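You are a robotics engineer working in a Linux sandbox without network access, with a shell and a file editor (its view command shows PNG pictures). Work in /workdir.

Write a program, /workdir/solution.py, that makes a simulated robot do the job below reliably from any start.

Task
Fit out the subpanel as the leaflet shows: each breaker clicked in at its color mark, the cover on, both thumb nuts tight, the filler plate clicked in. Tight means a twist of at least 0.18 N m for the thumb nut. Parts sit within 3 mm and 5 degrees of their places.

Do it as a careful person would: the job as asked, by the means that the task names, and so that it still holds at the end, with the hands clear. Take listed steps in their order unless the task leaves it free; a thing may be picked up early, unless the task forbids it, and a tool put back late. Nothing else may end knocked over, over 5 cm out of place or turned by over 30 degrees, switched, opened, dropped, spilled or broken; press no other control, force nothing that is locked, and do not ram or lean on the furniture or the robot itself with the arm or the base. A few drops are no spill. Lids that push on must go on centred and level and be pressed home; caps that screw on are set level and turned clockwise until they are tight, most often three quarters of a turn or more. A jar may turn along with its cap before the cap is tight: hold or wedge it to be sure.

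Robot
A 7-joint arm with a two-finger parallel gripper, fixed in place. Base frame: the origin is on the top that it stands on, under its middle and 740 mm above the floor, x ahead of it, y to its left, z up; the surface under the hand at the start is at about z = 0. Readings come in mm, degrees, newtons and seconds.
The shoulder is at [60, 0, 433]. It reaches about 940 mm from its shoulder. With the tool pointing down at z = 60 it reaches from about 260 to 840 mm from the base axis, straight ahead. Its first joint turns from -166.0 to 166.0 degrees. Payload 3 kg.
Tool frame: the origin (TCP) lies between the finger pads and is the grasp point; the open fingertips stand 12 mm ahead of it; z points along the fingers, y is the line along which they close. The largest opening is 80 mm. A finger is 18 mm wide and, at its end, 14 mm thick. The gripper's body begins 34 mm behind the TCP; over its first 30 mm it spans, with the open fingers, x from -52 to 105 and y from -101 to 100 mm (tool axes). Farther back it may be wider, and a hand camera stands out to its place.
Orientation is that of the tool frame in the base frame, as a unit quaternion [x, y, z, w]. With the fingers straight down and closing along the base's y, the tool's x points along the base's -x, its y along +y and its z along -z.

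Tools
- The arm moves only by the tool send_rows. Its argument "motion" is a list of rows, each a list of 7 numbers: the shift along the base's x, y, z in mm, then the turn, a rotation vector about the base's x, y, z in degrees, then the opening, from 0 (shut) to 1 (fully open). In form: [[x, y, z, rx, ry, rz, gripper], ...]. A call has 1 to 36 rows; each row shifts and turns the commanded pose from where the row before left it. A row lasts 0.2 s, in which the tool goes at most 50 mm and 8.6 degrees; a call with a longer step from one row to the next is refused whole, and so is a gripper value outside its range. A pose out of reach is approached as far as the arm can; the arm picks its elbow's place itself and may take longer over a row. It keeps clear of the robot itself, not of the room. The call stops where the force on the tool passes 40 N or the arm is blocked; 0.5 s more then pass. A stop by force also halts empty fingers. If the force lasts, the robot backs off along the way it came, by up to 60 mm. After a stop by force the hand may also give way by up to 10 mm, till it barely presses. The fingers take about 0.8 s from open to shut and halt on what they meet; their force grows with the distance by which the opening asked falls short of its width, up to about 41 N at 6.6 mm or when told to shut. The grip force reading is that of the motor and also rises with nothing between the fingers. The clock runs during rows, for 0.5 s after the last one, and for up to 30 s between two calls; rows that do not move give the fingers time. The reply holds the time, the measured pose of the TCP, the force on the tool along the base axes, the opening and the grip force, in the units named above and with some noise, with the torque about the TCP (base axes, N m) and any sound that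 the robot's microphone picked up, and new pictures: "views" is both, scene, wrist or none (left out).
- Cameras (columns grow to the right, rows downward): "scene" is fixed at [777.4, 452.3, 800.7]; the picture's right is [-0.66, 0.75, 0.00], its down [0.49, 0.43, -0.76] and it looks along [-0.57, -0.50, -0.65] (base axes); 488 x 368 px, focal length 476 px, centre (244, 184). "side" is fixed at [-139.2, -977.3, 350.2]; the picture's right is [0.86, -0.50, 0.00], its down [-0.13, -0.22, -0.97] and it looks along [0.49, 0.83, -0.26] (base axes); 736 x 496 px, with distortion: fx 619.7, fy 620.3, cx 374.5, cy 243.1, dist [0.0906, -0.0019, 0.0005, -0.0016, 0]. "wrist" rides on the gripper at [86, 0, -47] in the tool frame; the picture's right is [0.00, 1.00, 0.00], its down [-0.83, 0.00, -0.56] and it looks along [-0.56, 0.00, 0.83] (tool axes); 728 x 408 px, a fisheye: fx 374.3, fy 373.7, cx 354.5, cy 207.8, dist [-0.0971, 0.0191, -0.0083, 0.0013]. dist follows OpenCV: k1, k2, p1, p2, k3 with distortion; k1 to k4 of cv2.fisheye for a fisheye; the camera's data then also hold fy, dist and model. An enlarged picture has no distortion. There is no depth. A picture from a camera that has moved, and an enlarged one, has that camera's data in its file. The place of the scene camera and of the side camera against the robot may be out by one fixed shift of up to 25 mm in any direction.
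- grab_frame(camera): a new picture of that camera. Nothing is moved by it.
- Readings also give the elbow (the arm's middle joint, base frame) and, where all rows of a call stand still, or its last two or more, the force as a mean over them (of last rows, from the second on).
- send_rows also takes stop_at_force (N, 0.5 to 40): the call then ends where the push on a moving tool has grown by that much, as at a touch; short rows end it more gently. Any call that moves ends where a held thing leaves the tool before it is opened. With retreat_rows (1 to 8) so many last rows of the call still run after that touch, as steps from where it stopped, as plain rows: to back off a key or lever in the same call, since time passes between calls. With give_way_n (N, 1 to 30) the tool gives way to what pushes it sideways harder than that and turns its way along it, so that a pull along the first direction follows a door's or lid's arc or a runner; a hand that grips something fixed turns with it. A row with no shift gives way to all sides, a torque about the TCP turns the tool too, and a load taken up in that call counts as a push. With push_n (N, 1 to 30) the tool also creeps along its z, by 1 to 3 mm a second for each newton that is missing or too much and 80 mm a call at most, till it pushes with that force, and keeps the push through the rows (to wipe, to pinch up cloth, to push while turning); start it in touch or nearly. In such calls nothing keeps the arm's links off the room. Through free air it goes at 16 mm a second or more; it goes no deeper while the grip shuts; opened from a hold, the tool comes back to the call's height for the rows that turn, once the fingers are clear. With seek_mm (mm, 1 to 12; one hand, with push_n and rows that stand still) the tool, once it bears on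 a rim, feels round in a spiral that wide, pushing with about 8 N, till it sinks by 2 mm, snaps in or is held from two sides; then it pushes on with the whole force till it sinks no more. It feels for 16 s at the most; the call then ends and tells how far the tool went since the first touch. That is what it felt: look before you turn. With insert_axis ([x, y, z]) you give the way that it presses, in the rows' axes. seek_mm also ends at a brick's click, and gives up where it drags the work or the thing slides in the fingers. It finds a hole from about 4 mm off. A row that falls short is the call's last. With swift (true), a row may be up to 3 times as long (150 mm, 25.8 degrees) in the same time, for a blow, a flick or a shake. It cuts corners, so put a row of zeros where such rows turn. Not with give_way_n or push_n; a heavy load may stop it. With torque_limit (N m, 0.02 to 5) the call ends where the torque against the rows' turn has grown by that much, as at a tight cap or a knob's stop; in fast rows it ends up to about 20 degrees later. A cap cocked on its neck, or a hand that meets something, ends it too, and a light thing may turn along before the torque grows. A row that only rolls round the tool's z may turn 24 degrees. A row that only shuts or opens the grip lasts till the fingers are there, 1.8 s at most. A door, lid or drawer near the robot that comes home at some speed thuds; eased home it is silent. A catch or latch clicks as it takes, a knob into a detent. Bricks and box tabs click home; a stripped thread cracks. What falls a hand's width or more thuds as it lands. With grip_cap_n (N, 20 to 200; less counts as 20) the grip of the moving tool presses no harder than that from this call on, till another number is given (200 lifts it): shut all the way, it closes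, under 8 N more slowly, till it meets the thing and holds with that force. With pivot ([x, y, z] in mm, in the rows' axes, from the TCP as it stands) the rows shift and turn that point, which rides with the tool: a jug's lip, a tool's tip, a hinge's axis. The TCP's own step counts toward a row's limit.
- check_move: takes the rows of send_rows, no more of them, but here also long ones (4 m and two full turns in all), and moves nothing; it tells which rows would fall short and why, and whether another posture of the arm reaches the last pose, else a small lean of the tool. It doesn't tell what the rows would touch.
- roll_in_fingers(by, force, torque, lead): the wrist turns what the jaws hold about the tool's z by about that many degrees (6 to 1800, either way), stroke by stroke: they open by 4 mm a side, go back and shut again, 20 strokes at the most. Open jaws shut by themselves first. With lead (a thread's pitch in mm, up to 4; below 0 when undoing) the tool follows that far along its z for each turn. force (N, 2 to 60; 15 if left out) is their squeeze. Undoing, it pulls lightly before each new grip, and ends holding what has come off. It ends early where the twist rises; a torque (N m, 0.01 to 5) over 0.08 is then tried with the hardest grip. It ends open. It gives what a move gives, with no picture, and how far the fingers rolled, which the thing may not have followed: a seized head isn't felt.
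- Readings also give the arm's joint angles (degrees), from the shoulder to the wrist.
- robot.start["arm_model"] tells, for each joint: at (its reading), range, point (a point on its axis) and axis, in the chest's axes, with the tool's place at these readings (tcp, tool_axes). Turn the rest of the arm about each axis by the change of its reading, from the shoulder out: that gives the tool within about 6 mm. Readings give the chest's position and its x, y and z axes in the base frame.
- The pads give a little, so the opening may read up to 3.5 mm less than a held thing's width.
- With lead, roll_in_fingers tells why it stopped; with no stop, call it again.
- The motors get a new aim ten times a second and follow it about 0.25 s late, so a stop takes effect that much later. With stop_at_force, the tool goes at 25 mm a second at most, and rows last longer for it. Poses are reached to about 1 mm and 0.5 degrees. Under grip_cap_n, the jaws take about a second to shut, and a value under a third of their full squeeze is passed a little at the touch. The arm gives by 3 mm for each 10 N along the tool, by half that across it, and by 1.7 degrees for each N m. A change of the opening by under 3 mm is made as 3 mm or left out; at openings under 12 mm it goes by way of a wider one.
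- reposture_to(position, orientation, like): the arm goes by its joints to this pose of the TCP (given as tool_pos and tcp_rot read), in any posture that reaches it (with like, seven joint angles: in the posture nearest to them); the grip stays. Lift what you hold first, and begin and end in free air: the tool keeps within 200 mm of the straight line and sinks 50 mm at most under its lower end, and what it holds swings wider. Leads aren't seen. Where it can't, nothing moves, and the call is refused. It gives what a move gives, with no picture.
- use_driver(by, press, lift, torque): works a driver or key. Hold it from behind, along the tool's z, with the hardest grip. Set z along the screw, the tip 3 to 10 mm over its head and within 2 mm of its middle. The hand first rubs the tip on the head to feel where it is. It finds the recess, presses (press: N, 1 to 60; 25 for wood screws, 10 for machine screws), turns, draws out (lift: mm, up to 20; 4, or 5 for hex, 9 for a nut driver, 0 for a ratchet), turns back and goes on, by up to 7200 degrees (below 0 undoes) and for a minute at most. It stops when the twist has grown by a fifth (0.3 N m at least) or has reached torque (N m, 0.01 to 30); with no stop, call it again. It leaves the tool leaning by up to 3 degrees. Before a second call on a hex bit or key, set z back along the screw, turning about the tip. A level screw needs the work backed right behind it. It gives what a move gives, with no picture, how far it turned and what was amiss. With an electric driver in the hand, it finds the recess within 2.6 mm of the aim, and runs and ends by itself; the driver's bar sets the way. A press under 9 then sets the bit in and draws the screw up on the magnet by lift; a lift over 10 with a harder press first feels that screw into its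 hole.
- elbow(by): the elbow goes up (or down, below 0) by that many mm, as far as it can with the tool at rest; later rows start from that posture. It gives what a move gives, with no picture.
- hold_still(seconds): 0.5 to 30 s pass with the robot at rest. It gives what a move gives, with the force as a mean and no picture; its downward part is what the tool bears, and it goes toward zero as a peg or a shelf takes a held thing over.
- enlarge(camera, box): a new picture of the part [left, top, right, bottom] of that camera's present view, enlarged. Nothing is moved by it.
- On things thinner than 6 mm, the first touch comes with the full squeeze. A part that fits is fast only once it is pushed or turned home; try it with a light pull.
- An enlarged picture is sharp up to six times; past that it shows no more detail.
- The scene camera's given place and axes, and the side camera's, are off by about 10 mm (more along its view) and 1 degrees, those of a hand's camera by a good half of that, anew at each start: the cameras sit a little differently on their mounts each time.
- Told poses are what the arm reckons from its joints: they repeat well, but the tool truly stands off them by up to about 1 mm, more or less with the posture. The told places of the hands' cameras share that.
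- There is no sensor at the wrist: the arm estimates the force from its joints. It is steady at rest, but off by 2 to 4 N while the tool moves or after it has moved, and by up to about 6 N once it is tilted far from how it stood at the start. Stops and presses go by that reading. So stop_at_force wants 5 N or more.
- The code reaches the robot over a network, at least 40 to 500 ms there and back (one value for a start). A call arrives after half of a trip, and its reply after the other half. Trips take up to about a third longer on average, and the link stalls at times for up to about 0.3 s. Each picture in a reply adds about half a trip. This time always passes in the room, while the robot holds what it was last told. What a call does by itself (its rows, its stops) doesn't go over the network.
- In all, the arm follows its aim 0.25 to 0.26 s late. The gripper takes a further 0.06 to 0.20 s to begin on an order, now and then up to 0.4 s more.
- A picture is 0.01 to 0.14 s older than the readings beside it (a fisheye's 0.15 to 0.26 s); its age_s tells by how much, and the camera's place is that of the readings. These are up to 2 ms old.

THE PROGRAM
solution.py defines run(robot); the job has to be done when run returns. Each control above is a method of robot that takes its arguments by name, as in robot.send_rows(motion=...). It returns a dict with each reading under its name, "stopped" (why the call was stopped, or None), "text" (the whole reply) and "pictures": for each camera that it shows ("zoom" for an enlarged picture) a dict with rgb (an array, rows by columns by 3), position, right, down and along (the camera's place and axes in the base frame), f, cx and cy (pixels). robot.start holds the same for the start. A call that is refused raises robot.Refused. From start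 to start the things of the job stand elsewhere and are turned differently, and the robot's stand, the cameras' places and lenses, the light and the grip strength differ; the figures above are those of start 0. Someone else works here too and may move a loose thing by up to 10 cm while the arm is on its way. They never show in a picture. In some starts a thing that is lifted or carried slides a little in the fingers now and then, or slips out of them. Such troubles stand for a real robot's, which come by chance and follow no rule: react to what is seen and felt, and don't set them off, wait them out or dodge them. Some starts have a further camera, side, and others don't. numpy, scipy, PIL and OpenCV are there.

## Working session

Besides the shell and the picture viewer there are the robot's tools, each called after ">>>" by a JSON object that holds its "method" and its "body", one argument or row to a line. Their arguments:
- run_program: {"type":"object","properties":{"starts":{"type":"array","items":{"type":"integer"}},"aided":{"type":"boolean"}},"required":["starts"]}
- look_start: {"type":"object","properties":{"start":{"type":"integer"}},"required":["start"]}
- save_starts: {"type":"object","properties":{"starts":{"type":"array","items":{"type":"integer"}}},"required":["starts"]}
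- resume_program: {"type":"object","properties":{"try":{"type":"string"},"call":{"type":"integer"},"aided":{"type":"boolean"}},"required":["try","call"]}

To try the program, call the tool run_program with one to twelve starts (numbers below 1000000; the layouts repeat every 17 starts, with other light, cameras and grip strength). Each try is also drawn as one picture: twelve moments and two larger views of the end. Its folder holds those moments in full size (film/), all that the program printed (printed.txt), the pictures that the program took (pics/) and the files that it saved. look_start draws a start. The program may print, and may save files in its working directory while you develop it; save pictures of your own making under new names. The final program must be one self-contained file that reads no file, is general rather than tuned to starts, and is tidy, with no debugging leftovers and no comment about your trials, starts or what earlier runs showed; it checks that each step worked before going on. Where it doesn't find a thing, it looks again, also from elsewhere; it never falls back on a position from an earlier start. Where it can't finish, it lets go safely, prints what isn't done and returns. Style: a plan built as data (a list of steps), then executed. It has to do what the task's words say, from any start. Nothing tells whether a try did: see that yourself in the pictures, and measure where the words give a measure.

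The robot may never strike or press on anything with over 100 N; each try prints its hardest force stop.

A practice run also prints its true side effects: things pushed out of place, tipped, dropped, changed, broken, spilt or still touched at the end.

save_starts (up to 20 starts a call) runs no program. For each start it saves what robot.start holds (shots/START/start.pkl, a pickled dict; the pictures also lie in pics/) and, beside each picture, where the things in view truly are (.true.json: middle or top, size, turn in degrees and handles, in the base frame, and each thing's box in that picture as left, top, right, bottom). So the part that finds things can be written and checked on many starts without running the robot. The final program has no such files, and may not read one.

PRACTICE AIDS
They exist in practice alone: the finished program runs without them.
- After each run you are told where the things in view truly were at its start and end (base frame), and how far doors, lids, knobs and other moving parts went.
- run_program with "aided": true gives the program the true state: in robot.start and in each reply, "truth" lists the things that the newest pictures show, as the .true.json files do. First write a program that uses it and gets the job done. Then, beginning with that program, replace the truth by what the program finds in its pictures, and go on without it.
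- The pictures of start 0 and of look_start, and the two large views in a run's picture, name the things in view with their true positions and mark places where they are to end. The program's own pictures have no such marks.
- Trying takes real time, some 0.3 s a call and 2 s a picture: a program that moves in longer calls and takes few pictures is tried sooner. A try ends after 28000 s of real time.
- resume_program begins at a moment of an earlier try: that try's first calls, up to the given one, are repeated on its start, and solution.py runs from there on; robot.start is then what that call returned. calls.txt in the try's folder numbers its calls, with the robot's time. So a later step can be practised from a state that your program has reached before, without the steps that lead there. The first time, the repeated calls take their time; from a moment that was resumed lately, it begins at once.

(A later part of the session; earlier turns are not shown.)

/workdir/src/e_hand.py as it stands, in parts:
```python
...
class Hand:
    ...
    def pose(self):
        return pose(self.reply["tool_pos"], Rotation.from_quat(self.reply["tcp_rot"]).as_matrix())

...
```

>>> {"method": "run_program", "body": {
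  "starts": [1020,1025,1033,1026],
  "aided": true
}}

```text
start 1020: the program ran to its end; ended at 40 s after 24 calls; force stops 0; side effects: none; picture: runs/021_start1020/film.png
truly, at the start (base frame, mm): subpanel cover middle [279.0, 275.0, 13.0], turned -91.0 degrees; fifteen-amp breaker middle [137.0, -273.0, 37.0], turned -75.0 degrees; twenty-amp breaker middle [247.0, -337.0, 12.0], turned -93.0 degrees; double breaker middle [411.0, -265.0, 37.0], turned -87.0 degrees; twenty-amp breaker middle [375.0, -375.0, 12.0], turned 164.0 degrees; fifteen-amp breaker middle [493.0, -396.0, 12.0], turned -10.0 degrees; ground fault breaker middle [184.0, -428.0, 37.0], turned -80.0 degrees; thumb nut middle [127.0, -514.0, 8.0], turned 18.0 degrees; thumb nut middle [377.0, -587.0, 8.0], turned 95.0 degrees; filler plate middle [233.0, -579.0, 13.0], turned 115.0 degrees; subpanel leaflet middle [572.0, -111.0, 133.0], turned -89.0 degrees
truly, at the end (base frame, mm): subpanel cover middle [279.0, 275.0, 13.0], turned -91.0 degrees; fifteen-amp breaker middle [137.0, -273.0, 37.0], turned -75.0 degrees; twenty-amp breaker middle [247.0, -337.0, 12.0], turned -93.0 degrees; double breaker middle [411.0, -265.0, 37.0], turned -87.0 degrees; twenty-amp breaker middle [375.0, -375.0, 12.0], turned 164.0 degrees; fifteen-amp breaker middle [493.0, -396.0, 12.0], turned -10.0 degrees; ground fault breaker middle [184.0, -428.0, 37.0], turned -80.0 degrees; thumb nut middle [127.0, -514.0, 8.0], turned 18.0 degrees; thumb nut middle [377.0, -587.0, 8.0], turned 95.0 degrees; filler plate middle [233.0, -579.0, 13.0], turned 115.0 degrees; subpanel leaflet middle [572.0, -111.0, 133.0], turned -89.0 degrees
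truly, parts that move: cordless heat gun trigger slides from 0 (shut) to 8 (open) mm: -0 at the start, -0 to -0 on the way, -0 at the end; auger drill chuck turns from 0 (shut) to 360 (open) degrees: 0 at the start, 0 to 0 on the way, 0 at the end

start 1025: the program ran to its end; ended at 1599 s after 718 calls; force stops 13, the hardest at 40 N; side effects: sp nut is still touched; picture: runs/021_start1025/film.png
truly, at the start (base frame, mm): subpanel cover middle [7.0, 339.0, 13.0], turned -15.0 degrees; fifteen-amp breaker middle [521.0, 117.0, 12.0], turned 90.0 degrees; twenty-amp breaker middle [617.0, 155.0, 38.0], turned -1.0 degrees; double breaker middle [549.0, 335.0, 25.0], turned -98.0 degrees; twenty-amp breaker middle [665.0, 335.0, 38.0], turned -19.0 degrees; fifteen-amp breaker middle [737.0, 512.0, 12.0], turned 125.0 degrees; ground fault breaker middle [713.0, 171.0, 12.0], turned -97.0 degrees; thumb nut middle [864.0, 205.0, 8.0], turned 165.0 degrees; thumb nut middle [796.0, 279.0, 8.0], turned 23.0 degrees; filler plate middle [771.0, 356.0, 13.0], turned 140.0 degrees
truly, at the end (base frame, mm): subpanel cover middle [351.0, 310.0, 105.0], turned 0.0 degrees; fifteen-amp breaker middle [261.0, 280.0, 77.0], turned 0.0 degrees; twenty-amp breaker middle [286.0, 280.0, 78.0], turned 0.0 degrees; double breaker middle [325.0, 280.0, 77.0], turned 0.0 degrees; twenty-amp breaker middle [363.0, 280.0, 78.0], turned 0.0 degrees; fifteen-amp breaker middle [388.0, 280.0, 77.0], turned 1.0 degrees; ground fault breaker middle [414.0, 280.0, 77.0], turned 1.0 degrees; thumb nut middle [240.0, 372.0, 126.0], turned 164.0 degrees; thumb nut middle [245.0, 372.0, 103.0], turned -2.0 degrees; filler plate middle [771.0, 356.0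, 13.0], turned 140.0 degrees; subpanel leaflet middle [296.0, 608.0, 133.0], turned -1.0 degrees
  return _methods._mean(a, axis=axis, dtype=dtype,
  ret = ret.dtype.type(ret / rcount)
  ret = um.true_divide(

start 1033: the program ran to its end; ended at 568 s after 335 calls; force stops 0; side effects: none; picture: runs/021_start1033/film.png
truly, at the start (base frame, mm): subpanel cover middle [42.0, 307.0, 13.0], turned 2.0 degrees; fifteen-amp breaker middle [468.0, 92.0, 12.0], turned -149.0 degrees; twenty-amp breaker middle [585.0, 170.0, 12.0], turned 117.0 degrees; double breaker middle [579.0, 432.0, 25.0], turned 92.0 degrees; twenty-amp breaker middle [599.0, 278.0, 12.0], turned 13.0 degrees; fifteen-amp breaker middle [767.0, 372.0, 37.0], turned -25.0 degrees; ground fault breaker middle [711.0, 112.0, 12.0], turned 97.0 degrees; thumb nut middle [862.0, 87.0, 8.0], turned 128.0 degrees; thumb nut middle [875.0, 198.0, 8.0], turned -171.0 degrees; filler plate middle [804.0, 273.0, 13.0], turned -32.0 degrees; subpanel leaflet middle [421.0, 612.0, 133.0], turned 1.0 degrees
truly, at the end (base frame, mm): subpanel cover middle [42.0, 307.0, 13.0], turned 2.0 degrees; fifteen-amp breaker middle [261.0, 280.0, 77.0], turned 0.0 degrees; twenty-amp breaker middle [482.0, -8.0, 13.0], turned 46.0 degrees; double breaker middle [325.0, 280.0, 77.0], turned 1.0 degrees; twenty-amp breaker middle [287.0, 280.0, 78.0], turned 0.0 degrees; fifteen-amp breaker middle [767.0, 372.0, 37.0], turned -25.0 degrees; ground fault breaker middle [711.0, 112.0, 12.0], turned 97.0 degrees; thumb nut middle [862.0, 87.0, 8.0], turned 128.0 degrees; thumb nut middle [875.0, 198.0, 8.0], turned -171.0 degrees; filler plate middle [804.0, 273.0, 13.0], turned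 -32.0 degrees

start 1026: the program ran to its end; ended at 1152 s after 468 calls; force stops 1, the hardest at 40 N; side effects: none; picture: runs/021_start1026/film.png
truly, at the start (base frame, mm): subpanel cover middle [243.0, 105.0, 13.0], turned -89.0 degrees; fifteen-amp breaker middle [125.0, -424.0, 12.0], turned 76.0 degrees; twenty-amp breaker middle [248.0, -552.0, 38.0], turned -89.0 degrees; double breaker middle [357.0, -470.0, 25.0], turned 53.0 degrees; twenty-amp breaker middle [351.0, -567.0, 38.0], turned -79.0 degrees; fifteen-amp breaker middle [467.0, -592.0, 12.0], turned 89.0 degrees; ground fault breaker middle [112.0, -551.0, 37.0], turned -58.0 degrees; thumb nut middle [217.0, -597.0, 8.0], turned -164.0 degrees; thumb nut middle [362.0, -623.0, 8.0], turned 133.0 degrees; filler plate middle [393.0, -765.0, 13.0], turned -77.0 degrees
truly, at the end (base frame, mm): subpanel cover middle [310.0, -251.0, 105.0], turned -90.0 degrees; fifteen-amp breaker middle [280.0, -161.0, 77.0], turned -89.0 degrees; twenty-amp breaker middle [280.0, -187.0, 78.0], turned -90.0 degrees; double breaker middle [280.0, -225.0, 77.0], turned -90.0 degrees; twenty-amp breaker middle [280.0, -263.0, 78.0], turned -90.0 degrees; fifteen-amp breaker middle [280.0, -288.0, 77.0], turned -90.0 degrees; ground fault breaker middle [280.0, -314.0, 77.0], turned -90.0 degrees; thumb nut middle [372.0, -145.0, 103.0], turned 98.0 degrees; thumb nut middle [372.0, -355.0, 103.0], turned 19.0 degrees; filler plate middle [280.0, -340.0, 101.0], turned -90.0 degrees; subpanel leaflet middle [554.0, -268.0, 133.0], turned -85.0 degrees
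truly, parts that move: cordless heat gun trigger slides from 0 (shut) to 8 (open) mm: -0 at the start, -0 to -0 on the way, -0 at the end
```

```bash
cd /workdir; cat runs/021_start1020/log.txt | cut -c1-200; echo; grep -v -e 'check_move' -e 'took gap' runs/021_start1026/log.txt | cut -c1-230 | sed 's/; the commanded pose.*//'
```

```text
[5 t7 p1] found panel [295.81 -59.82  49.14] -89.7 [0.73 0.36] err [-115.2  205.2   12.1]
[8 t10 p2] found leaflet [ 547.08 -124.19  147.78] -88.2 [0.85 0.62] err [136.1 140.8 110.8]
[12 t16 p3] align 3 [ 2.21  4.8  -0.53 -0.31  0.58  1.36] panel [309.91 -50.77   0.  ] -90.88 res [0.65, 0.61, 0.27]
[14 t23 p4] align 4 [ 3.76  1.26  0.75 -0.52  0.9   0.07] panel [308.83 -51.28   0.  ] -89.73 res [0.93, 0.65, 0.45, 0.88]
[18 t29 p5] align 5 [ 2.99  3.3   1.53 -0.26  0.89  0.27] panel [308.84 -51.13   0.  ] -90.06 res [1.0, 0.58, 0.58, 0.95, 0.42]
[20 t32 p6] align 6 [ 1.18  2.27  1.04 -0.4   0.95  0.73] panel [309.46 -50.22   0.  ] -90.38 res [1.0, 0.52, 0.55, 1.09, 0.88, 0.58]
[22 t36 p7] align 7 [ 0.68  3.01  1.21 -0.32  1.06  0.65] panel [309.66 -49.99   0.  ] -90.24 res [1.06, 0.54, 0.81, 1.15, 0.88, 0.53, 0.69]
[24 t40 p8] align 8 [ 0.71  3.38  1.76 -0.26  1.19  0.4 ] panel [309.74 -50.21   0.  ] -89.95 res [1.1, 0.57, 1.08, 1.12, 0.81, 0.68, 0.53, 0.69]
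[24 t40 p8] align 8 [ 0.78  3.67  1.64 -0.19  1.15  0.49] panel [310.09 -50.03   0.  ] -90.01 res [0.72, 0.72, 0.61, 0.59, 0.75, 0.4, 0.49, 0.57]
Giving up the arm finds no way round the things
LEFT ['the blue breaker at slot 1', 'the red breaker at slot 2', 'the green breaker at slot 3', 'the red breaker at slot 5', 'the blue breaker at slot 6', 'the yellow breaker at slot 7', 'the cover', 

[5 t7 p1] found panel [ 309.61 -245.82   47.18] -90.3 [0.8 0.4] err [-47.4 224.2  22.2]
[8 t11 p2] found leaflet [ 532.37 -266.9   134.68] -85.3 [0.84 0.69] err [175.4 203.1 109.7]
[12 t18 p3] align 3 [ 7.95  5.84 -1.43  0.26 -1.47  0.41] panel [ 308.45 -252.68    0.  ] -90.88 res [0.51, 0.58, 0.21]
[14 t24 p4] align 4 [ 2.91 -0.56 -6.63 -0.36 -0.33 -0.35] panel [ 310.66 -249.5     0.  ] -89.81 res [0.63, 0.91, 0.26, 0.57]
[18 t30 p5] align 5 [ 0.01 -0.39 -4.35 -0.28 -0.25  0.25] panel [ 310.12 -249.57    0.  ] -90.39 res [0.55, 0.94, 0.27, 1.11, 0.56]
[20 t34 p6] align 6 [ 1.61  0.66 -3.63 -0.1  -0.31 -0.12] panel [ 309.66 -249.62    0.  ] -90.0 res [0.68, 0.82, 0.34, 1.38, 0.52, 0.48]
[22 t37 p7] align 7 [ 1.24 -0.06 -3.88 -0.21 -0.3  -0.09] panel [ 309.71 -249.98    0.  ] -90.08 res [0.69, 0.81, 0.48, 1.43, 0.35, 0.75, 0.61]
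[24 t41 p8] align 8 [ 1.17 -0.38 -4.2  -0.27 -0.35  0.04] panel [ 309.59 -250.11    0.  ] -90.18 res [0.63, 0.83, 0.56, 1.47, 0.34, 0.87, 0.52, 0.62]
[24 t41 p8] align 8 [ 1.41 -0.77 -3.99 -0.36 -0.43  0.07] panel [ 309.49 -250.3     0.  ] -90.24 res [0.32, 0.5, 0.56, 0.55, 0.45, 0.72, 0.6, 0.56]
[29 t51 p9] found cover [244.5  102.98  13.88] -89.1 [0.63 0.43] err [ 1.5 -2.   0.9]
[33 t55 p11] identify [ 213. -598.] ('thumb nut', array([ 216., -598.,    8.]), array([-0., -0.,  1.]), 'err [-1.4 -1.1 -0. ]')
[34 t55 p12] identify [ 115. -430.] ('blue breaker', array([ 123., -425.,   12.]), array([1., 0., 0.]), 'err [-1.5 -0.8  0.3]')
[35 t55 p13] identify [ 461. -598.] ('blue breaker', array([ 467., -593.,   12.]), array([ 1.,  0., -0.]), 'err [-0.5 -1.   0.3]')
[36 t55 p14] identify [ 353. -468.] ('green breaker', array([ 357., -471.,   25.]), array([1., 0., 0.]), 'err [-0.3 -0.9 -0. ]')
[37 t55 p15] identify [ 104. -556.] ('yellow breaker', array([ 111., -552.,   37.]), array([-0., -0.,  1.]), 'err [-1.5 -0.6  0. ]')
[38 t55 p16] identify [ 244. -559.] ('red breaker', array([ 247., -553.,   38.]), array([0., 0., 1.]), 'err [-0.5 -1.3 -0.3]')
[39 t55 p17] identify [ 353. -577.] ('red breaker', array([ 350., -568.,   38.]), array([ 0., -0.,  1.]), 'err [-1.2 -0.8 -0.3]')
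[40 t55 p18] identify [ 353. -612.] None
[44 t72 p20] identify [ 358. -624.] ('thumb nut', array([ 361., -625.,    8.]), array([0., 0., 1.]), 'err [-1.3 -2.4 -0. ]')
[45 t72 p21] identify [778.  31.] None
[46 t72 p22] identify [740. 167.] None
[47 t72 p23] identify [775. -50.] None
[48 t72 p24] identify [733. -57.] None
[49 t72 p25] identify [ 733. -256.] None
[50 t72 p26] identify [ 733. -151.] None
[54 t86 p28] identify [756. 309.] None
[55 t86 p29] identify [298. 473.] None
[56 t86 p30] identify [655. 470.] None
[57 t86 p31] identify [ 756. -209.] None
[58 t86 p32] identify [795. 347.] None
[59 t86 p33] identify [732.  60.] None
[63 t99 p35] identify [749. 342.] None
[64 t99 p36] identify [297. 479.] None
[65 t99 p37] identify [521. 472.] None
[66 t99 p38] identify [749.  66.] None
[67 t99 p39] identify [787.  55.] None
[68 t99 p40] identify [ 49. 216.] None
[72 t112 p42] identify [411. 364.] None
[73 t112 p43] identify [292. 480.] None
[74 t112 p44] identify [453. 364.] None
[75 t112 p45] identify [ 40. 203.] None
[76 t112 p46] identify [271. 469.] None
[77 t112 p47] identify [ 64. 214.] None
[81 t127 p49] identify [ 251. -663.] None
[85 t134 p51] identify [ 244. -664.] None
[86 t134 p52] identify [-421. -366.] None
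[87 t134 p53] identify [-376.  -86.] None
[88 t134 p54] identify [ -50. -338.] None
[92 t144 p56] identify [795.  98.] None
[93 t144 p57] identify [739.  17.] None
[94 t144 p58] identify [760. 280.] None
[95 t144 p59] identify [480. 346.] None
[96 t144 p60] identify [522. 346.] None
[97 t144 p61] identify [655. 346.] None
[101 t157 p63] identify [294. 474.] None
[102 t157 p64] identify [735.  -5.] None
[103 t157 p65] identify [826.   5.] None
[104 t157 p66] identify [752. -16.] None
[105 t157 p67] identify [822.  33.] None
[106 t157 p68] identify [ 84. 348.] None
[106 t157 p68] LEG the blue breaker at slot 1 stage cost 31 tilt 0 w 42 [ 123. -425.   12.] -> [ 132. -256.   12.] [ -31.   26.  -37.  147.   54.   20. -160.] 2.3s
[111 t178 p69] confirm True blue breaker [0.81 0.56] moved [1.8 0.1] [ 124.53 -423.3    12.3 ] err [-0.5  0.7  0.3]
[121 t198 p70] hold 0.41 tool-frame shift [-0.4  -0.15  0.23] turn [ 0.2  0.5 -0.2]
[124 t205 p70] lower 0.3 off [-0.43 -0.35] [-0.8  2.1  0.5]
[127 t208 p70] LEG the blue breaker at slot 1 stage cost 56 tilt 13 w 42 [ 100. -275.   12.] -> [ 100. -275.    0.] [ -29.   18.  -51.  161.   68.   29. -176.] 1.0s
[130 t215 p71] confirm True blue breaker [0.86 0.55] moved [1.3 0.1] [ 100.07 -273.81   12.2 ] err [0.1 1.2 0.2]
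[140 t235 p72] hold 0.45 tool-frame shift [ 0.12  0.29 -0.86] turn [ 0.5 -0.1  0.3]
[143 t241 p72] lower -0.67 off [-0.38 -0.4 ] [ 2.7 -2.   1.8]
[146 t245 p72] LEG the blue breaker at slot 1 final cost 32 tilt 0 w 42 [ 100. -275.   37.] -> [ 280. -161.   40.] [ -63.   22.  -30.  150. -134.  -15. -136.] 0.2s
[150 t253 p73] confirm True blue breaker [0.77 0.46] moved [1.1 0.2] [  99.01 -275.33   36.94] err [-1.  -0.3 -0.1]
[159 t267 p74] hold 0.37 tool-frame shift [ 0.42  0.43 -0.8 ] turn [ 0.2 -0.5 -0.1]
      #164 send_rows ['the tool went since the first touch: [-0.3, -2.1, -0.1]']
[164 t292 p74] feel True off [2.43 0.25 0.6 ]
      #165 send_rows ['heard: snap', "stopped in row 6: the force on the tool changed by as much as was asked
[169 t299 p74] STEP the blue breaker at slot 1 True real 986
[169 t299 p74] LEG the red breaker at slot 2 final cost 37 tilt 0 w 42 [ 247. -553.   38.] -> [ 280. -187.   40.] [-12.  64. -62. 112.  73.  56. -24.] 0.2s
[174 t308 p75] confirm True red breaker [0.62 0.48] moved [0.9 0.2] [ 248.32 -553.06   37.67] err [ 0.3 -1.1 -0.3]
[183 t322 p76] hold 0.41 tool-frame shift [-0.41  0.2  -0.58] turn [ 0.2 -0.1  0.4]
      #188 send_rows ['the tool went since the first touch: [0.1, 0.6, -1.0]', 'heard: snap', 'stopped in row 3: it sank and bears again, or is held from two sides
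[188 t331 p76] feel True off [-0.67  0.04 -0.3 ]
[191 t334 p76] STEP the red breaker at slot 2 True real 1092
[191 t334 p76] LEG the green breaker at slot 3 stage cost 41 tilt 0 w 50 [ 357. -471.   25.] -> [ 118. -293.   25.] [ -83.   38.   22.  117.  -27.   30. -152.] 1.1s
[196 t343 p77] confirm True green breaker [0.86 0.52] moved [1.7 0.2] [ 356.95 -469.11   24.98] err [-0.   0.9 -0. ]
[205 t360 p78] hold 0.64 tool-frame shift [ 0.6   0.61 -0.74] turn [-0.  -1.1  0.4]
[208 t367 p78] lower 0.85 off [-0.06 -0.59] [-1.1  0.4 -0.5]
[211 t371 p78] LEG the green breaker at slot 3 stage cost 38 tilt 22 w 42 [ 100. -325.   25.] -> [ 100. -325.    0.] [-148.   31.   49.  146.  -25.   38. -136.] 0.8s
[215 t376 p79] confirm True green breaker [0.79 0.52] moved [0.8 0.6] [  99.95 -324.41   25.01] err [-0.1  1.6  0. ]
[225 t397 p80] hold 0.51 tool-frame shift [-0.71  0.34 -1.04] turn [0.2 0.5 0.2]
[228 t404 p80] lower 0.06 off [ 0.3 -0.8] [ 1.5 -1.6  2.2]
[231 t407 p80] LEG the green breaker at slot 3 final cost 36 tilt 0 w 42 [ 100. -325.   37.] -> [ 280. -225.   40.] [-77.  13.  -2. 166.  15.   2. -64.] 0.3s
[235 t413 p81] confirm True green breaker [0.86 0.46] moved [1.  0.4] [ 100.89 -325.51   37.03] err [0.9 0.5 0. ]
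[244 t427 p82] hold 0.39 tool-frame shift [-0.2   0.63 -1.11] turn [ 0.1 -0.3  0.4]
      #249 send_rows ['the tool went since the first touch: [0.0, 0.9, -1.0]', 'heard: snap', 'stopped in row 3: it sank and bears again, or is held from two sides
[249 t436 p82] feel True off [-1.77  0.4  -0.4 ]
[252 t439 p82] STEP the green breaker at slot 3 True real 1409
[252 t439 p82] LEG the red breaker at slot 5 final cost 18 tilt 0 w 42 [ 350. -568.   38.] -> [ 279. -263.   40.] [-63.  41.  -0. 106.   0.  33.  16.] 0.1s
[256 t445 p83] confirm True red breaker [0.51 0.45] moved [1.4 0.3] [ 351.04 -567.32   37.69] err [ 0.  -0.3 -0.3]
[265 t459 p84] hold 0.41 tool-frame shift [-0.59  0.18 -0.85] turn [ 0.2 -0.3  0. ]
      #270 send_rows ['the tool went since the first touch: [-0.1, 0.5, -0.7]', 'heard: snap', 'stopped in row 3: it sank and bears again, or is held from two sides
[270 t468 p84] feel True off [-1.17  0.67 -0.3 ]
[273 t471 p84] STEP the red breaker at slot 5 True real 1502
[273 t471 p84] LEG the blue breaker at slot 6 stage cost 40 tilt 13 w 42 [ 467. -593.   12.] -> [ 137. -350.   12.] [-54.  50.   4.  89. -25.  40. -88.] 1.3s
[277 t478 p85] confirm True blue breaker [0.9  0.55] moved [2.2 0.1] [ 467.32 -591.     12.33] err [0.3 1.  0.3]
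[287 t498 p86] hold 0.46 tool-frame shift [-0.75  0.03 -0.7 ] turn [-0.1  0.4 -0.4]
[290 t505 p86] lower -0.52 off [ 0.27 -1.1 ] [-0.3  0.1  2.7]
[293 t509 p86] LEG the blue breaker at slot 6 stage cost 41 tilt 13 w 42 [ 100. -350.   12.] -> [ 100. -350.    0.] [-147.   22.   43.  161.  -18.    6.  -88.] 0.8s
[296 t514 p87] confirm True blue breaker [0.91 0.53] moved [1.9 0.3] [ 101.72 -350.61   12.29] err [0.7 0.4 0.3]
[305 t531 p88] hold 0.46 tool-frame shift [ 0.28 -0.09 -0.48] turn [ 0.3 -0.9  0.1]
[308 t538 p88] lower -0.87 off [ 0.59 -0.09] [ 2.6 -0.1  2.2]
[311 t542 p88] LEG the blue breaker at slot 6 final cost 11 tilt 0 w 42 [ 100. -350.   37.] -> [ 279. -288.   40.] [-82.  14.  -1. 162.   3.   4.  64.] 0.1s
[315 t547 p89] confirm True blue breaker [0.7 0.5] moved [0.7 0.2] [  99.98 -350.64   36.92] err [-1.  -0.6 -0.1]
[324 t560 p90] hold 0.37 tool-frame shift [ 0.5   0.25 -0.61] turn [ 0.4 -0.4  0.2]
      #329 send_rows ['the tool went since the first touch: [0.3, 0.2, -0.7]', 'heard: snap', 'stopped in row 3: it sank and bears again, or is held from two sides
[329 t568 p90] feel True off [-0.07  0.88 -0.3 ]
[332 t572 p90] STEP the blue breaker at slot 6 True real 1799
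[332 t572 p90] LEG the yellow breaker at slot 7 final cost 17 tilt 0 w 42 [ 111. -552.   37.] -> [ 279. -314.   40.] [-88.  31.   3. 125.  -4.  24. -24.] 0.2s
[336 t576 p91] confirm True yellow breaker [0.53 0.54] moved [2.  0.1] [ 112.47 -551.02   37.05] err [ 0.5 -0.   0.1]
[345 t590 p92] hold 0.46 tool-frame shift [-0.02  0.14 -0.29] turn [0.  0.6 0.1]
      #350 send_rows ['the tool went since the first touch: [0.1, 0.7, -0.6]', 'heard: snap', 'stopped in row 3: it sank and bears again, or is held from two sides
[350 t598 p92] feel True off [-0.67  0.88  0.1 ]
[353 t602 p92] STEP the yellow breaker at slot 7 True real 1891
[353 t602 p92] LEG the cover final cost 34 tilt 0 w 10 [244. 103.  14.] -> [ 309. -250.   92.] [  33.   18.  -17.  155. -146.   -9.   72.] 0.5s
[357 t609 p93] confirm True cover [0.6  0.43] moved [3.4 0.2] [242.4  105.71  13.48] err [-0.6  0.7  0.5]
[366 t625 p94] hold 0.49 tool-frame shift [-0.48  0.53  0.29] turn [ 0.2 -0.1  0.2]
[371 t631 p94] lower 1.0 off [ 0.71 -0.19] [-0.8  1.3 -3.8]
[374 t634 p94] STEP the cover True real 1994
[374 t634 p94] LEG the left thumb nut final cost 25 tilt 0 w 25 [ 216. -598.    8.] -> [ 372. -146.  101.] [ -75.   39.   -0.  110.    0.   31. -136.] 0.4s
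[378 t641 p95] confirm True thumb nut [0.9  0.39] moved [2.7 0. ] [ 217.21 -595.93    7.99] err [ 0.2  1.1 -0. ]
[387 t657 p96] hold 0.49 tool-frame shift [-0.87  0.72 -0.09] turn [ 0.2  0.4 -0. ]
[392 t663 p96] lower -0.3 off [0.57 0.36] [-0.2  0.8  2.1]
      #393 roll_in_fingers ['fingers rolled: 1050.0', 'strokes: 7']
      #394 roll_in_fingers ['fingers rolled: 900.0', 'strokes: 6']
      #395 roll_in_fingers ['fingers rolled: 381.0', 'strokes: 6', 'stopped: the twist at the wrist rose to the torque asked for']
[397 t839 p96] STEP the left thumb nut True real 2769
[397 t839 p96] LEG the right thumb nut final cost 28 tilt 0 w 25 [ 361. -625.    8.] -> [ 371. -356.  101.] [-64.  49.  -0.  90.   0.  41. -64.] 0.1s
[401 t846 p97] confirm True thumb nut [0.91 0.39] moved [3.3 2.5] [ 362.61 -622.67    7.99] err [ 0.6  0.3 -0. ]
[410 t861 p98] hold 0.46 tool-frame shift [-0.18  0.24  0.4 ] turn [0.  0.7 0. ]
      #415 send_rows ['stopped in row 4: the force on the tool passed its limit at 40 N (the readings are from after the stop)
[415 t866 p98] lower 2.0 off [ 0.56 -0.84] [-0.1  0.   1. ]
      #416 send_rows ['the tool went since the first touch: [-0.4, -0.3, 0.0]']
[416 t883 p98] feel True off [1.04 0.46 1.  ]
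      #417 roll_in_fingers ['fingers rolled: 1000.0', 'strokes: 7']
      #418 roll_in_fingers ['fingers rolled: 900.0', 'strokes: 6']
      #419 roll_in_fingers ['fingers rolled: 424.0', 'strokes: 8', 'stopped: the twist at the wrist rose to the torque asked for']
[421 t1074 p98] STEP the right thumb nut True real 3671
[426 t1080 p100] identify [ 389. -762.] ('filler plate', array([ 392., -767.,   12.]), array([-0.,  0.,  1.]), 'err [-1.  -2.3 -0.8]')
[426 t1080 p100] LEG the filler plate stage cost 78 tilt 27 w 4 [ 392. -767.   12.] -> [ 100. -475.    0.] [-61.  61.  -7.  77.  -2.  15.  16.] 0.8s
[430 t1088 p101] confirm True filler plate [0.99 0.52] moved [2.4 0.5] [ 393.83 -765.83   12.24] err [ 0.8 -0.8 -0.8]
[439 t1104 p102] hold 0.6 tool-frame shift [ 0.52  0.67 -0.71] turn [ 0.2 -1.  -0. ]
[442 t1110 p102] lower 0.62 off [0. 0.] [-0.3 -0.7  1.6]
[445 t1114 p102] LEG the filler plate final cost 20 tilt 0 w 4 [ 100. -475.   12.] -> [ 279. -339.   88.] [-84.  24.  -1. 140.   1.  16. -56.] 0.8s
[448 t1118 p103] confirm True filler plate [0.97 0.51] moved [0.5 0. ] [  99.99 -474.48   12.26] err [ 1.  -0.5 -0.7]
[457 t1133 p104] hold 0.47 tool-frame shift [-0.24  0.13 -0.86] turn [-0.  -1.3  0. ]
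      #461 send_rows ['the tool went since the first touch: [-0.2, -0.6, 0.6]', 'stopped in row 3: it sank and bears again, or is held from two sides
[461 t1143 p104] feel True off [1.63 0.4  1.3 ]
      #464 send_rows ['heard: snap', "stopped in row 6: the force on the tool changed by as much as was asked
[468 t1152 p104] STEP the filler plate True real 3871
LEFT []
```

```bash
cd /workdir && cat > lg.sh <<'E'
#!/bin/bash
# compact log view
grep -v -e 'check_move' -e 'took gap' -e ' align ' -e 'identify.*None' -e '] hold ' -e 'confirm True' runs/$1/log.txt | sed 's/; the commanded pose.*//; s/ (the readings are from after the stop)//; s/the tool went since the first touch/went/; s/stopped in row [0-9]*: //; s/the force on the tool //; s/array//g; s/it sank and bears again, or is held from two sides/sank/; s/send_rows //' | cut -c1-${2:-150}
E
chmod +x lg.sh; ./lg.sh 021_start1033; grep -c identify runs/021_start1033/log.txt
```

```text
[5 t6 p1] found panel [344.91 312.77  46.65] -0.1 [0.77 0.4 ] err [-123.1  220.8   34.6]
[8 t10 p2] found leaflet [417.85 588.84 133.97] 0.9 [0.52 0.77] err [-161.1  156.8  109. ]
[27 t44 p9] found cover [ 43.17 308.11  12.44] 1.9 [0.85 0.52] err [ 1.2  1.1 -0.6]
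[31 t49 p11] identify [876. 197.] ('thumb nut', ([877., 198.,   8.]), ([-0., -0.,  1.]), 'err [ 2.   0.4 -0. ]')
[32 t49 p12] identify [862.  85.] ('thumb nut', ([863.,  87.,   8.]), ([-0.,  0.,  1.]), 'err [ 1.2 -0.1 -0. ]')
[33 t49 p13] identify [718.  95.] ('yellow breaker', ([713., 113.,  12.]), ([ 1., -0.,  0.]), 'err [1.5 0.7 0.3]')
[34 t49 p14] identify [473.  88.] ('blue breaker', ([469.,  93.,  12.]), ([ 1., -0., -0.]), 'err [0.5 1.4 0.3]')
[35 t49 p15] identify [578. 431.] ('green breaker', ([580., 433.,  25.]), ([ 1., -0., -0.]), 'err [ 1.4  1.3 -0. ]')
[36 t49 p16] identify [592. 284.] ('red breaker', ([601., 279.,  12.]), ([ 1.,  0., -0.]), 'err [1.6 0.8 0.3]')
[37 t49 p17] identify [582. 162.] ('red breaker', ([586., 171.,  12.]), ([ 1.,  0., -0.]), 'err [1.  0.9 0.3]')
[53 t83 p29] identify [801. 267.] ('filler plate', ([807., 274.,  12.]), ([ 0., -0.,  1.]), 'err [ 2.7  1.3 -0.8]')
[104 t170 p66] LEG the blue breaker at slot 1 stage cost 18 tilt 0 w 64 [469.  93.  12.] -> [437.  75.  12.] [ 12.  20.   2. 149.  -3.  11. -72.] 0.8s
[120 t203 p68] lower 0.2 off [ 0.05 -0.5 ] [0.5 0.  0.4]
[123 t207 p68] LEG the blue breaker at slot 1 stage cost 41 tilt 13 w 42 [400.  75.  12.] -> [400.  75.   0.] [ 85.  26. -47. 158. 123.  12. -80.] 0.6
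      #135 ['the held thing left the tool
the blue breaker at slot 1: the arm did not get there: the held thing left the tool
[135 t230 p69] RECOVER
[137 t232 p69] LEG the blue breaker at slot 1 stage cost 40 tilt 13 w 42 [400.  75.  12.] -> [400.  75.   0.] [ 84.  26. -46. 158. 123.  11. -80.] 0.6
[142 t240 p70] confirm False blue breaker [-0.26  0.09] moved [0. 0.] [400.35  75.12  12.26] err [-41.7 -19.9   0.3]
[147 t247 p72] identify [442. 105.] ('blue breaker', ([444.,  96.,  12.]), ([-1.,  0., -0.]), 'err [1.7 1.2 0.3]')
[148 t247 p73] identify [788. 392.] ('blue breaker', ([769., 373.,  37.]), ([0., 0., 1.]), 'err [ 1.6  1.2 -0. ]')
[148 t247 p73] LEG the blue breaker at slot 1 stage cost 37 tilt 13 w 42 [444.  96.  12.] -> [400.  75.   0.] [-47.  28.  43. 150. -25.  18. -96.] 2.8
[164 t285 p75] lower -0.38 off [1.35 0.28] [ 2.8  0.3 -1.8]
[167 t289 p75] LEG the blue breaker at slot 1 final cost 31 tilt 0 w 42 [400.  75.  37.] -> [261. 281.  40.] [ 28.  14.  -9. 162.  28.   5.  -8.] 0.2s
      #185 ['went: [-1.1, -0.3, -8.0]', 'heard: snap', 'sank
[185 t322 p77] feel True off [-1.53 -0.56  0.1 ]
[188 t325 p77] STEP the blue breaker at slot 1 True real 1015
[188 t325 p77] LEG the red breaker at slot 2 stage cost 44 tilt 13 w 42 [601. 279.  12.] -> [425.  75.   0.] [  -4.   50.   30.   96.  -19.   50. -128
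[204 t356 p79] lower -0.13 off [0.1  0.74] [ 0.9 -0.8 -1.7]
[207 t360 p79] LEG the red breaker at slot 2 final cost 17 tilt 0 w 42 [425.  75.  38.] -> [287. 281.  40.] [ 15.  15.  -2. 159.   5.   6.   8.] 0.1s
      #225 ['went: [-0.8, -0.8, -8.3]', 'heard: snap', 'sank
[225 t390 p81] feel True off [-0.63 -0.53 -0.1 ]
[228 t393 p81] STEP the red breaker at slot 2 True real 1214
[228 t393 p81] LEG the green breaker at slot 3 stage cost 32 tilt 0 w 42 [580. 433.  25.] -> [487.  75.  25.] [ 47.  50.  -7.  88.   8.  42. -24.] 1.0
[244 t422 p83] lower -0.0 off [-0.7  0.3] [-0.1  1.4 -1.4]
[247 t426 p83] LEG the green breaker at slot 3 stage cost 38 tilt 22 w 42 [450.  75.  25.] -> [450.  75.   0.] [ 93.  37. -55. 155. 136.  19. -88.] 0.
[263 t457 p85] lower -0.04 off [-1.  -0.1] [ 0.3 -0.7 -0.8]
[266 t461 p85] LEG the green breaker at slot 3 final cost 16 tilt 0 w 42 [450.  75.  37.] -> [325. 281.  40.] [  10.   17.    1.  155.   -2.    8. -16
      #284 ['went: [-1.6, -0.8, -10.0]', 'heard: snap', 'sank
[284 t490 p87] feel True off [-1.86 -0.55  0.56]
[287 t493 p87] STEP the green breaker at slot 3 True real 1498
[287 t493 p87] LEG the red breaker at slot 5 stage cost 25 tilt 0 w 64 [586. 171.  12.] -> [488.  75.  12.] [ 15.  32.   2. 123.  -2.  25.  24.] 0.8s
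      #299 ['the held thing left the tool
the red breaker at slot 5: the arm did not get there: the held thing left the tool
[299 t514 p88] RECOVER
[301 t517 p88] LEG the red breaker at slot 5 stage cost 25 tilt 0 w 64 [585. 171.  12.] -> [488.  75.  12.] [ 15.  32.   2. 123.  -2.  25.  24.] 0.7s
[305 t521 p89] LEG the red breaker at slot 5 stage cost 44 tilt 22 w 42 [587. 168.  12.] -> [450.  75.   0.] [ 82.  72. -64. 102.  52.  66. 104.] 0.8s
      #318 ['the held thing left the tool
the red breaker at slot 5: the arm did not get there: the held thing left the tool
[318 t542 p90] RECOVER
[320 t545 p90] LEG the red breaker at slot 5 stage cost 44 tilt 22 w 42 [587. 167.  12.] -> [450.  75.   0.] [ 82.  72. -64. 103.  52.  65. 104.] 0.7s
[324 t549 p91] LEG the red breaker at slot 5 stage cost 44 tilt 13 w 42 [589. 175.  12.] -> [450.  75.   0.] [ 76.  59. -55. 109.  49.  53. 104.] 0.6s
      #335 ['the held thing left the tool
the red breaker at slot 5: the arm did not get there: the held thing left the tool
[335 t568 p92] RECOVER
Traceback (most recent call last):
  File "solution.py", line 1711, in do
    self.run_leg(step, thing, leg, aside)
    ~~~~~~~~~~~~^^^^^^^^^^^^^^^^^^^^^^^^^
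  File "solution.py", line 1679, in run_leg
    self.carry(leg.way)
    ~~~~~~~~~~^^^^^^^^^
  File "solution.py", line 1529, in carry
    hand.go(*way, step=30, rest=2)
    ~~~~~~~^^^^^^^^^^^^^^^^^^^^^^^
  File "solution.py", line 867, in go
    raise Trouble(f"the arm did not get there: {self.reply['stopped'] or 'out of reach'}")
<run_path>.Trouble: the arm did not get there: the held thing left the tool

During handling of the above exception, another exception occurred:

Traceback (most recent call last):
  File "solution.py", line 1833, in run
    execute(f,_PLAN)
    ~~~~~~~^^^^^^^^^
  File "solution.py", line 1742, in execute
    if fitter.do(step):
       ~~~~~~~~~^^^^^^
  File "solution.py", line 1785, in g
    r=f(*a,**k)
  File "solution.py", line 1716, in do
    self.recover()
    ~~~~~~~~~~~~^^
  File "solution.py", line 1784, in g
    c=before(*a,**k) if before else None
      ~~~~~~^^^^^^^^
  File "solution.py", line 1809, in _rec
    if _REC[0]>_OPT.get('recovers',4): raise RuntimeError('too many recoveries')
                                       ^^^^^^^^^^^^^^^^^^^^^^^^^^^^^^^^^^^^^^^^^
RuntimeError: too many recoveries

LEFT ['the red breaker at slot 5', 'the blue breaker at slot 6', 'the yellow breaker at slot 7', 'the cover', 'the left thumb nut', 'the right thumb n
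49
```

```bash
cd /workdir && ./lg.sh 021_start1025 | grep -v identify; grep -c identify runs/021_start1025/log.txt
```

```text
[5 t6 p1] found panel [347.53 310.02  49.31] -0.5 [0.67 0.34] err [-201.5  -25.    24.3]
[8 t11 p2] found leaflet [302.55 582.27 142.82] -1.3 [0.58 0.84] err [-246.4  247.3  117.8]
[27 t44 p9] found cover [  8.22 340.05  12.21] -15.7 [0.87 0.53] err [ 1.2  1.1 -0.8]
[56 t83 p32] LEG the blue breaker at slot 1 stage cost 44 tilt 22 w 64 [522. 118.  12.] -> [507. 118.  12.] [ 47.  38. -18. 120. 148. -17.  96.] 1.5s
[72 t122 p34] lower -0.1 off [0.85 0.91] [0.8 2.5 0.6]
[75 t125 p34] LEG the blue breaker at slot 1 stage cost 37 tilt 22 w 42 [475. 100.  12.] -> [475. 100.   0.] [  76.   29.  -51.  152.  124.   26. -120
[91 t156 p36] lower -0.57 off [0.13 0.15] [ 0.4  4.3 -2.3]
[94 t160 p36] LEG the blue breaker at slot 1 final cost 13 tilt 0 w 42 [475. 100.  37.] -> [262. 281.  40.] [ 24.  20.  -8. 149.  13.  12.  64.] 0.1s
      #113 ['went: [-0.1, -0.2, -0.7]', 'heard: snap', 'sank
[113 t189 p38] feel True off [ 0.13 -0.32 -0.3 ]
[116 t193 p38] STEP the blue breaker at slot 1 True real 591
[116 t193 p38] LEG the red breaker at slot 2 final cost 19 tilt 0 w 42 [618. 155.  38.] -> [287. 281.  40.] [ 16.  34.  -1. 119.   1.  27.  16.] 0.3s
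      #134 ['went: [-0.8, -0.5, -0.8]', 'heard: snap', 'sank
[134 t220 p40] feel True off [-0.27 -0.11  0.5 ]
[137 t223 p40] STEP the red breaker at slot 2 True real 687
[137 t223 p40] LEG the green breaker at slot 3 stage cost 30 tilt 0 w 50 [550. 335.  25.] -> [507. 118.  25.] [  37.   38.   -5.  111.    6.   31. -11
[153 t253 p42] lower 0.69 off [-0.06 -0.12] [-1.   2.1  0.1]
[156 t257 p42] LEG the green breaker at slot 3 stage cost 38 tilt 22 w 42 [475. 100.  25.] -> [475. 100.   0.] [  76.   29.  -51.  152.  124.   26. -1
[172 t285 p44] lower -0.74 off [0.5 0.3] [-1.6  4.  -2.3]
[175 t289 p44] LEG the green breaker at slot 3 final cost 12 tilt 0 w 42 [475. 100.  37.] -> [325. 280.  40.] [ 15.  20.  -1. 149.   2.  11.  72.] 0.1
      #194 ['went: [0.2, 0.1, -0.7]', 'heard: snap', 'sank
[194 t316 p46] feel True off [0.19 0.23 0.55]
[197 t320 p46] STEP the green breaker at slot 3 True real 985
[197 t320 p46] LEG the red breaker at slot 5 final cost 21 tilt 0 w 42 [667. 334.  38.] -> [363. 280.  40.] [29. 49.  0. 91. -0. 41. 48.] 0.1s
      #215 ['went: [-0.6, 0.0, -0.8]', 'heard: snap', 'sank
[215 t347 p48] feel True off [0.03 0.   0.3 ]
[218 t350 p48] STEP the red breaker at slot 5 True real 1078
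[218 t350 p48] LEG the blue breaker at slot 6 slide cost 77 tilt 38 w 0 [739. 513.  12.] -> [679. 425.  12.] [ 43.  63.  -3.  80.  29.  -0. -24.] 0.3s
[232 t373 p49] LEG the blue breaker at slot 6 stage cost 40 tilt 0 w 50 [678. 462.  12.] -> [507. 118.  12.] [42. 57. -6. 76.  7. 48. 32.] 0.9s
[236 t378 p50] LEG the blue breaker at slot 6 stage cost 42 tilt 0 w 50 [684. 465.  12.] -> [507. 118.  12.] [39. 58. -2. 73.  3. 49. 32.] 0.9s
[251 t404 p52] lower 0.62 off [0.42 0.38] [0.3 1.6 1.6]
[254 t408 p52] LEG the blue breaker at slot 6 stage cost 37 tilt 22 w 42 [475. 100.  12.] -> [475. 100.   0.] [  76.   29.  -51.  152.  124.   26. -12
[270 t438 p54] lower 0.03 off [-0.13  0.8 ] [-1.1  4.8 -0.3]
[273 t442 p54] LEG the blue breaker at slot 6 final cost 13 tilt 0 w 42 [475. 100.  37.] -> [389. 280.  40.] [  19.   20.   -4.  149.    8.   11. -112
      #291 ['went: [-1.9, 0.0, -1.1]', 'heard: snap', 'sank
[291 t472 p56] feel True off [-1.87  0.3  -0.8 ]
[294 t475 p56] STEP the blue breaker at slot 6 True real 1436
[294 t475 p56] LEG the yellow breaker at slot 7 stage cost 33 tilt 22 w 42 [714. 171.  12.] -> [475. 100.   0.] [-10.  41.  22. 118.  11.   7. -56.] 0
[310 t505 p58] lower 2.45 off [1.86 0.  ] [ 1.4  2.2 -0.6]
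[313 t508 p58] LEG the yellow breaker at slot 7 final cost 13 tilt 0 w 42 [475. 100.  37.] -> [414. 280.  40.] [  19.   20.   -4.  149.    8.   11. -1
      #331 ['went: [-2.7, 1.0, 0.1]', 'sank
[331 t540 p60] feel True off [-2.97  1.1   1.2 ]
      #332 ['heard: snap', "changed by as much as was asked
[336 t546 p60] STEP the yellow breaker at slot 7 True real 1649
[336 t546 p60] LEG the cover final cost 19 tilt 0 w 10 [  8. 340.  12.] -> [351. 310.  92.] [ 94.  15.   2. 159.  -5.   5. -64.] 0.4s
[354 t574 p62] lower -0.6 off [0.2  0.15] [-1.9 -0.1 -0.9]
[357 t578 p62] STEP the cover True real 1747
[357 t578 p62] LEG the left thumb nut stage cost 49 tilt 13 w 25 [798. 278.   8.] -> [ 75. 400.   0.] [  27.   62.   -6.   69.   -8.   43. -120.] 1.2s
[361 t584 p63] LEG the left thumb nut stage cost 47 tilt 13 w 25 [796. 280.   8.] -> [ 75. 400.   0.] [  27.   60.   -6.   71.   -7.   40. -128.] 1.2s
[376 t615 p65] lower -0.12 off [-0.4  0. ] [-2.2 -0.6  1.8]
[379 t618 p65] LEG the left thumb nut final cost 15 tilt 0 w 25 [ 75. 400.   8.] -> [246. 373. 101.] [ 88.  18.   0. 154.  -0.   9.  88.] 0.2s
[383 t624 p66] LEG the left thumb nut final cost 14 tilt 0 w 25 [ 76. 400.   8.] -> [246. 373. 101.] [ 88.  18.   0. 154.  -0.   9.  80.] 0.2s
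[386 t627 p67] LEG the left thumb nut final cost 15 tilt 0 w 25 [ 76. 400.   8.] -> [246. 373. 101.] [ 87.  18.   0. 154.  -1.   9.  88.] 0.2s
[389 t629 p68] LEG the left thumb nut final cost 14 tilt 0 w 25 [ 77. 400.   8.] -> [246. 373. 101.] [ 88.  18.   0. 154.  -0.   9.  80.] 0.2s
[406 t651 p70] lower -0.6 off [ 0.05 -0.39] [-1.3 -0.1  2.2]
      #407 roll_in_fingers ['fingers rolled: 980.0', 'strokes: 6']
      #408 roll_in_fingers ['fingers rolled: 900.0', 'strokes: 6']
      #409 roll_in_fingers ['fingers rolled: 554.0', 'strokes: 7']
      #410 roll_in_fingers ['fingers rolled: 631.0', 'strokes: 10']
      #411 roll_in_fingers ['fingers rolled: 851.0', 'strokes: 8']
the left thumb nut: it does not come tight
[411 t979 p70] RECOVER
[413 t982 p70] LEG the left thumb nut final cost 9 tilt 0 w 25 [246. 373. 109.] -> [246. 373. 101.] [ 63.   9.   1. 153.  -0.  18.  64.] 0.2s
[418 t987 p71] confirm False thumb nut [ nan 0.07] moved [0. 0.] [246.05 372.79 109.  ] err [1.1 0.8 6. ]
[511 t1130 p137] LEG the left thumb nut stage cost 70 tilt 27 w 25 [866. 204.   8.] -> [ 75. 400.   0.] [  -3.   65.   24.   73.  -58.   27. -128.] 0.
[530 t1170 p139] lower -1.0 off [ 2.05 -0.88] [ 0.8 -0.7  2. ]
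[533 t1174 p139] LEG the left thumb nut final cost 15 tilt 0 w 25 [ 75. 400.   8.] -> [246. 373. 101.] [ 88.  18.   0. 154.  -0.   9.  88.] 0.1s
[550 t1198 p141] lower 10.5 off [0.65 0.31] [-1.5  1.5  1.2]
      #551 ['went: [-0.2, -1.3, -2.0]']
      #552 ['went: [0.5, 0.9, -0.9]']
[552 t1232 p141] feel False off [ 0.75 -0.19  7.7 ]
[559 t1238 p142] lower 9.43 off [1.15 0.19] [0.3 1.7 1.8]
      #560 ['went: [-3.7, 0.5, 0.0]', 'passed its limit at 40 N
[560 t1244 p142] feel False off [-2.56  0.68  9.63]
[566 t1249 p143] lower 9.63 off [-0.65 -0.21] [-1.   2.1  2.6]
      #567 ['went: [-2.8, 2.5, 0.1]', 'passed its limit at 40 N
[567 t1255 p143] feel False off [-3.46  2.18  9.73]
[574 t1261 p144] lower 9.53 off [0.15 0.38] [-0.2  0.7  1.7]
      #575 ['went: [-3.2, 2.5, 0.1]', 'passed its limit at 40 N
[575 t1266 p144] feel False off [-3.27  2.87  9.33]
      #578 ['passed its limit at 40 N
[582 t1273 p145] lower 9.53 off [ 0.34 -0.01] [0.1 0.9 3.2]
      #583 ['went: [-2.9, 1.7, 0.1]', 'passed its limit at 40 N
[583 t1288 p145] feel False off [-2.67  1.58  9.63]
[589 t1294 p146] lower 9.43 off [-0.45  0.09] [0.8 1.6 2.6]
      #590 ['went: [0.9, 2.9, 0.2]', 'passed its limit at 40 N
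[590 t1297 p146] feel False off [0.24 3.09 9.43]
the left thumb nut: it does not go over the stud
[592 t1298 p147] RECOVER
[596 t1308 p147] lower -2.29 off [ 0.12 -0.29] [-0.5  2.7  1.9]
[599 t1312 p147] LEG the left thumb nut final cost 15 tilt 0 w 25 [ 78. 400.   8.] -> [246. 373. 101.] [ 87.  17.   0. 154.  -0.   9.   0.] 0.1s
[616 t1334 p149] lower 11.26 off [ 0.04 -0.93] [-1.5  2.4  0.7]
      #617 ['went: [0.3, -0.9, -0.6]']
[617 t1352 p149] feel False off [ 0.34 -2.03 10.56]
[623 t1357 p150] lower 11.92 off [-0.84 -2.4 ] [-1.   1.   2.6]
      #624 ['went: [1.8, -0.4, 0.0]']
[624 t1374 p150] feel False off [ 1.17 -2.79 11.92]
      #627 ['passed its limit at 40 N
[630 t1380 p151] lower 11.72 off [-1.34 -1.69] [-0.7  2.1  3.1]
      #631 ['went: [0.6, -0.9, 0.0]']
[631 t1397 p151] feel False off [-0.83 -2.6  11.82]
[637 t1403 p152] lower 12.1 off [-0.46 -2.85] [-1.1  0.2  3. ]
      #638 ['went: [1.3, -0.3, 0.0]']
[638 t1420 p152] feel False off [ 0.95 -3.25 12.  ]
      #641 ['passed its limit at 40 N
[644 t1425 p153] lower 12.72 off [-0.5  -4.11] [-0.8  0.2  3. ]
      #645 ['went: [0.3, -1.2, 0.0]']
[645 t1443 p153] feel False off [-0.48 -5.31 12.52]
[651 t1448 p154] lower 13.52 off [-1.15 -3.73] [-2.2  0.2  4.4]
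      #652 ['went: [0.6, -0.4, 0.0]']
[652 t1465 p154] feel False off [-0.64 -3.83 13.62]
the left thumb nut: it does not go over the stud
[654 t1467 p155] RECOVER
[658 t1475 p155] lower 1.21 off [-1.   -1.67] [1.6 1.3 1.5]
[661 t1479 p155] LEG the left thumb nut final cost 15 tilt 0 w 25 [ 77. 400.   8.] -> [246. 373. 101.] [ 88.  18.  -0. 154.   0.   9.   0.] 0.1s
[678 t1500 p157] lower 9.5 off [-0.15 -0.39] [-0.8 -0.4  2.3]
      #679 ['went: [0.6, 1.3, -1.1]']
[679 t1518 p157] feel False off [0.54 1.11 8.2 ]
[686 t1524 p158] lower 9.6 off [0.63 0.12] [0.3 1.3 2.6]
      #687 ['went: [1.3, -0.6, -0.2]']
[687 t1541 p158] feel False off [ 2.03 -0.18  9.3 ]
[693 t1546 p159] lower 9.4 off [-0.07 -0.88] [0.2 0.8 2.6]
      #694 ['went: [0.6, 3.9, 0.1]', 'passed its limit at 40 N
[694 t1552 p159] feel False off [0.61 3.12 9.3 ]
[701 t1559 p160] lower 9.4 off [-0.17 -0.19] [-1.4  1.   3. ]
      #702 ['went: [-5.0, 2.4, 0.2]', 'passed its limit at 40 N
[702 t1568 p160] feel False off [-5.28  2.49  9.4 ]
      #705 ['passed its limit at 40 N
[708 t1574 p161] lower 9.3 off [-0.98 -0.38] [-1.2 -0.2  3.9]
      #709 ['went: [-2.7, 3.3, 0.1]', 'passed its limit at 40 N
[709 t1583 p161] feel False off [-3.39  3.    9.4 ]
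[715 t1589 p162] lower 9.5 off [-1.27  0.72] [-0.8  1.3  1.9]
      #716 ['went: [-4.4, 1.7, 0.0]', 'passed its limit at 40 N
[716 t1598 p162] feel False off [-5.78  2.89  9.3 ]
the left thumb nut: it does not go over the stud
[718 t1599 p163] RECOVER
Traceback (most recent call last):
  File "solution.py", line 1711, in do
    self.run_leg(step, thing, leg, aside)
    ~~~~~~~~~~~~^^^^^^^^^^^^^^^^^^^^^^^^^
  File "solution.py", line 1681, in run_leg
    step.fasten(self, leg.goal, aside)
    ~~~~~~~~~~~^^^^^^^^^^^^^^^^^^^^^^^
  File "solution.py", line 1645, in fit_nut
    self.put_over_studs(place, 7, 1.6)
    ~~~~~~~~~~~~~~~~~~~^^^^^^^^^^^^^^^
  File "solution.py", line 1639, in put_over_studs
    raise Trouble("it does not go over the stud")
<run_path>.Trouble: it does not go over the stud

During handling of the above exception, another exception occurred:

Traceback (most recent call last):
  File "solution.py", line 1833, in run
    execute(f,_PLAN)
    ~~~~~~~^^^^^^^^^
  File "solution.py", line 1742, in execute
    if fitter.do(step):
       ~~~~~~~~~^^^^^^
  File "solution.py", line 1785, in g
    r=f(*a,**k)
  File "solution.py", line 1716, in do
    self.recover()
    ~~~~~~~~~~~~^^
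  File "solution.py", line 1784, in g
    c=before(*a,**k) if before else None
      ~~~~~~^^^^^^^^
  File "solution.py", line 1809, in _rec
    if _REC[0]>_OPT.get('recovers',4): raise RuntimeError('too many recoveries')
                                       ^^^^^^^^^^^^^^^^^^^^^^^^^^^^^^^^^^^^^^^^^
RuntimeError: too many recoveries

LEFT ['the left thumb nut', 'the right thumb nut', 'the filler plate']
73
```

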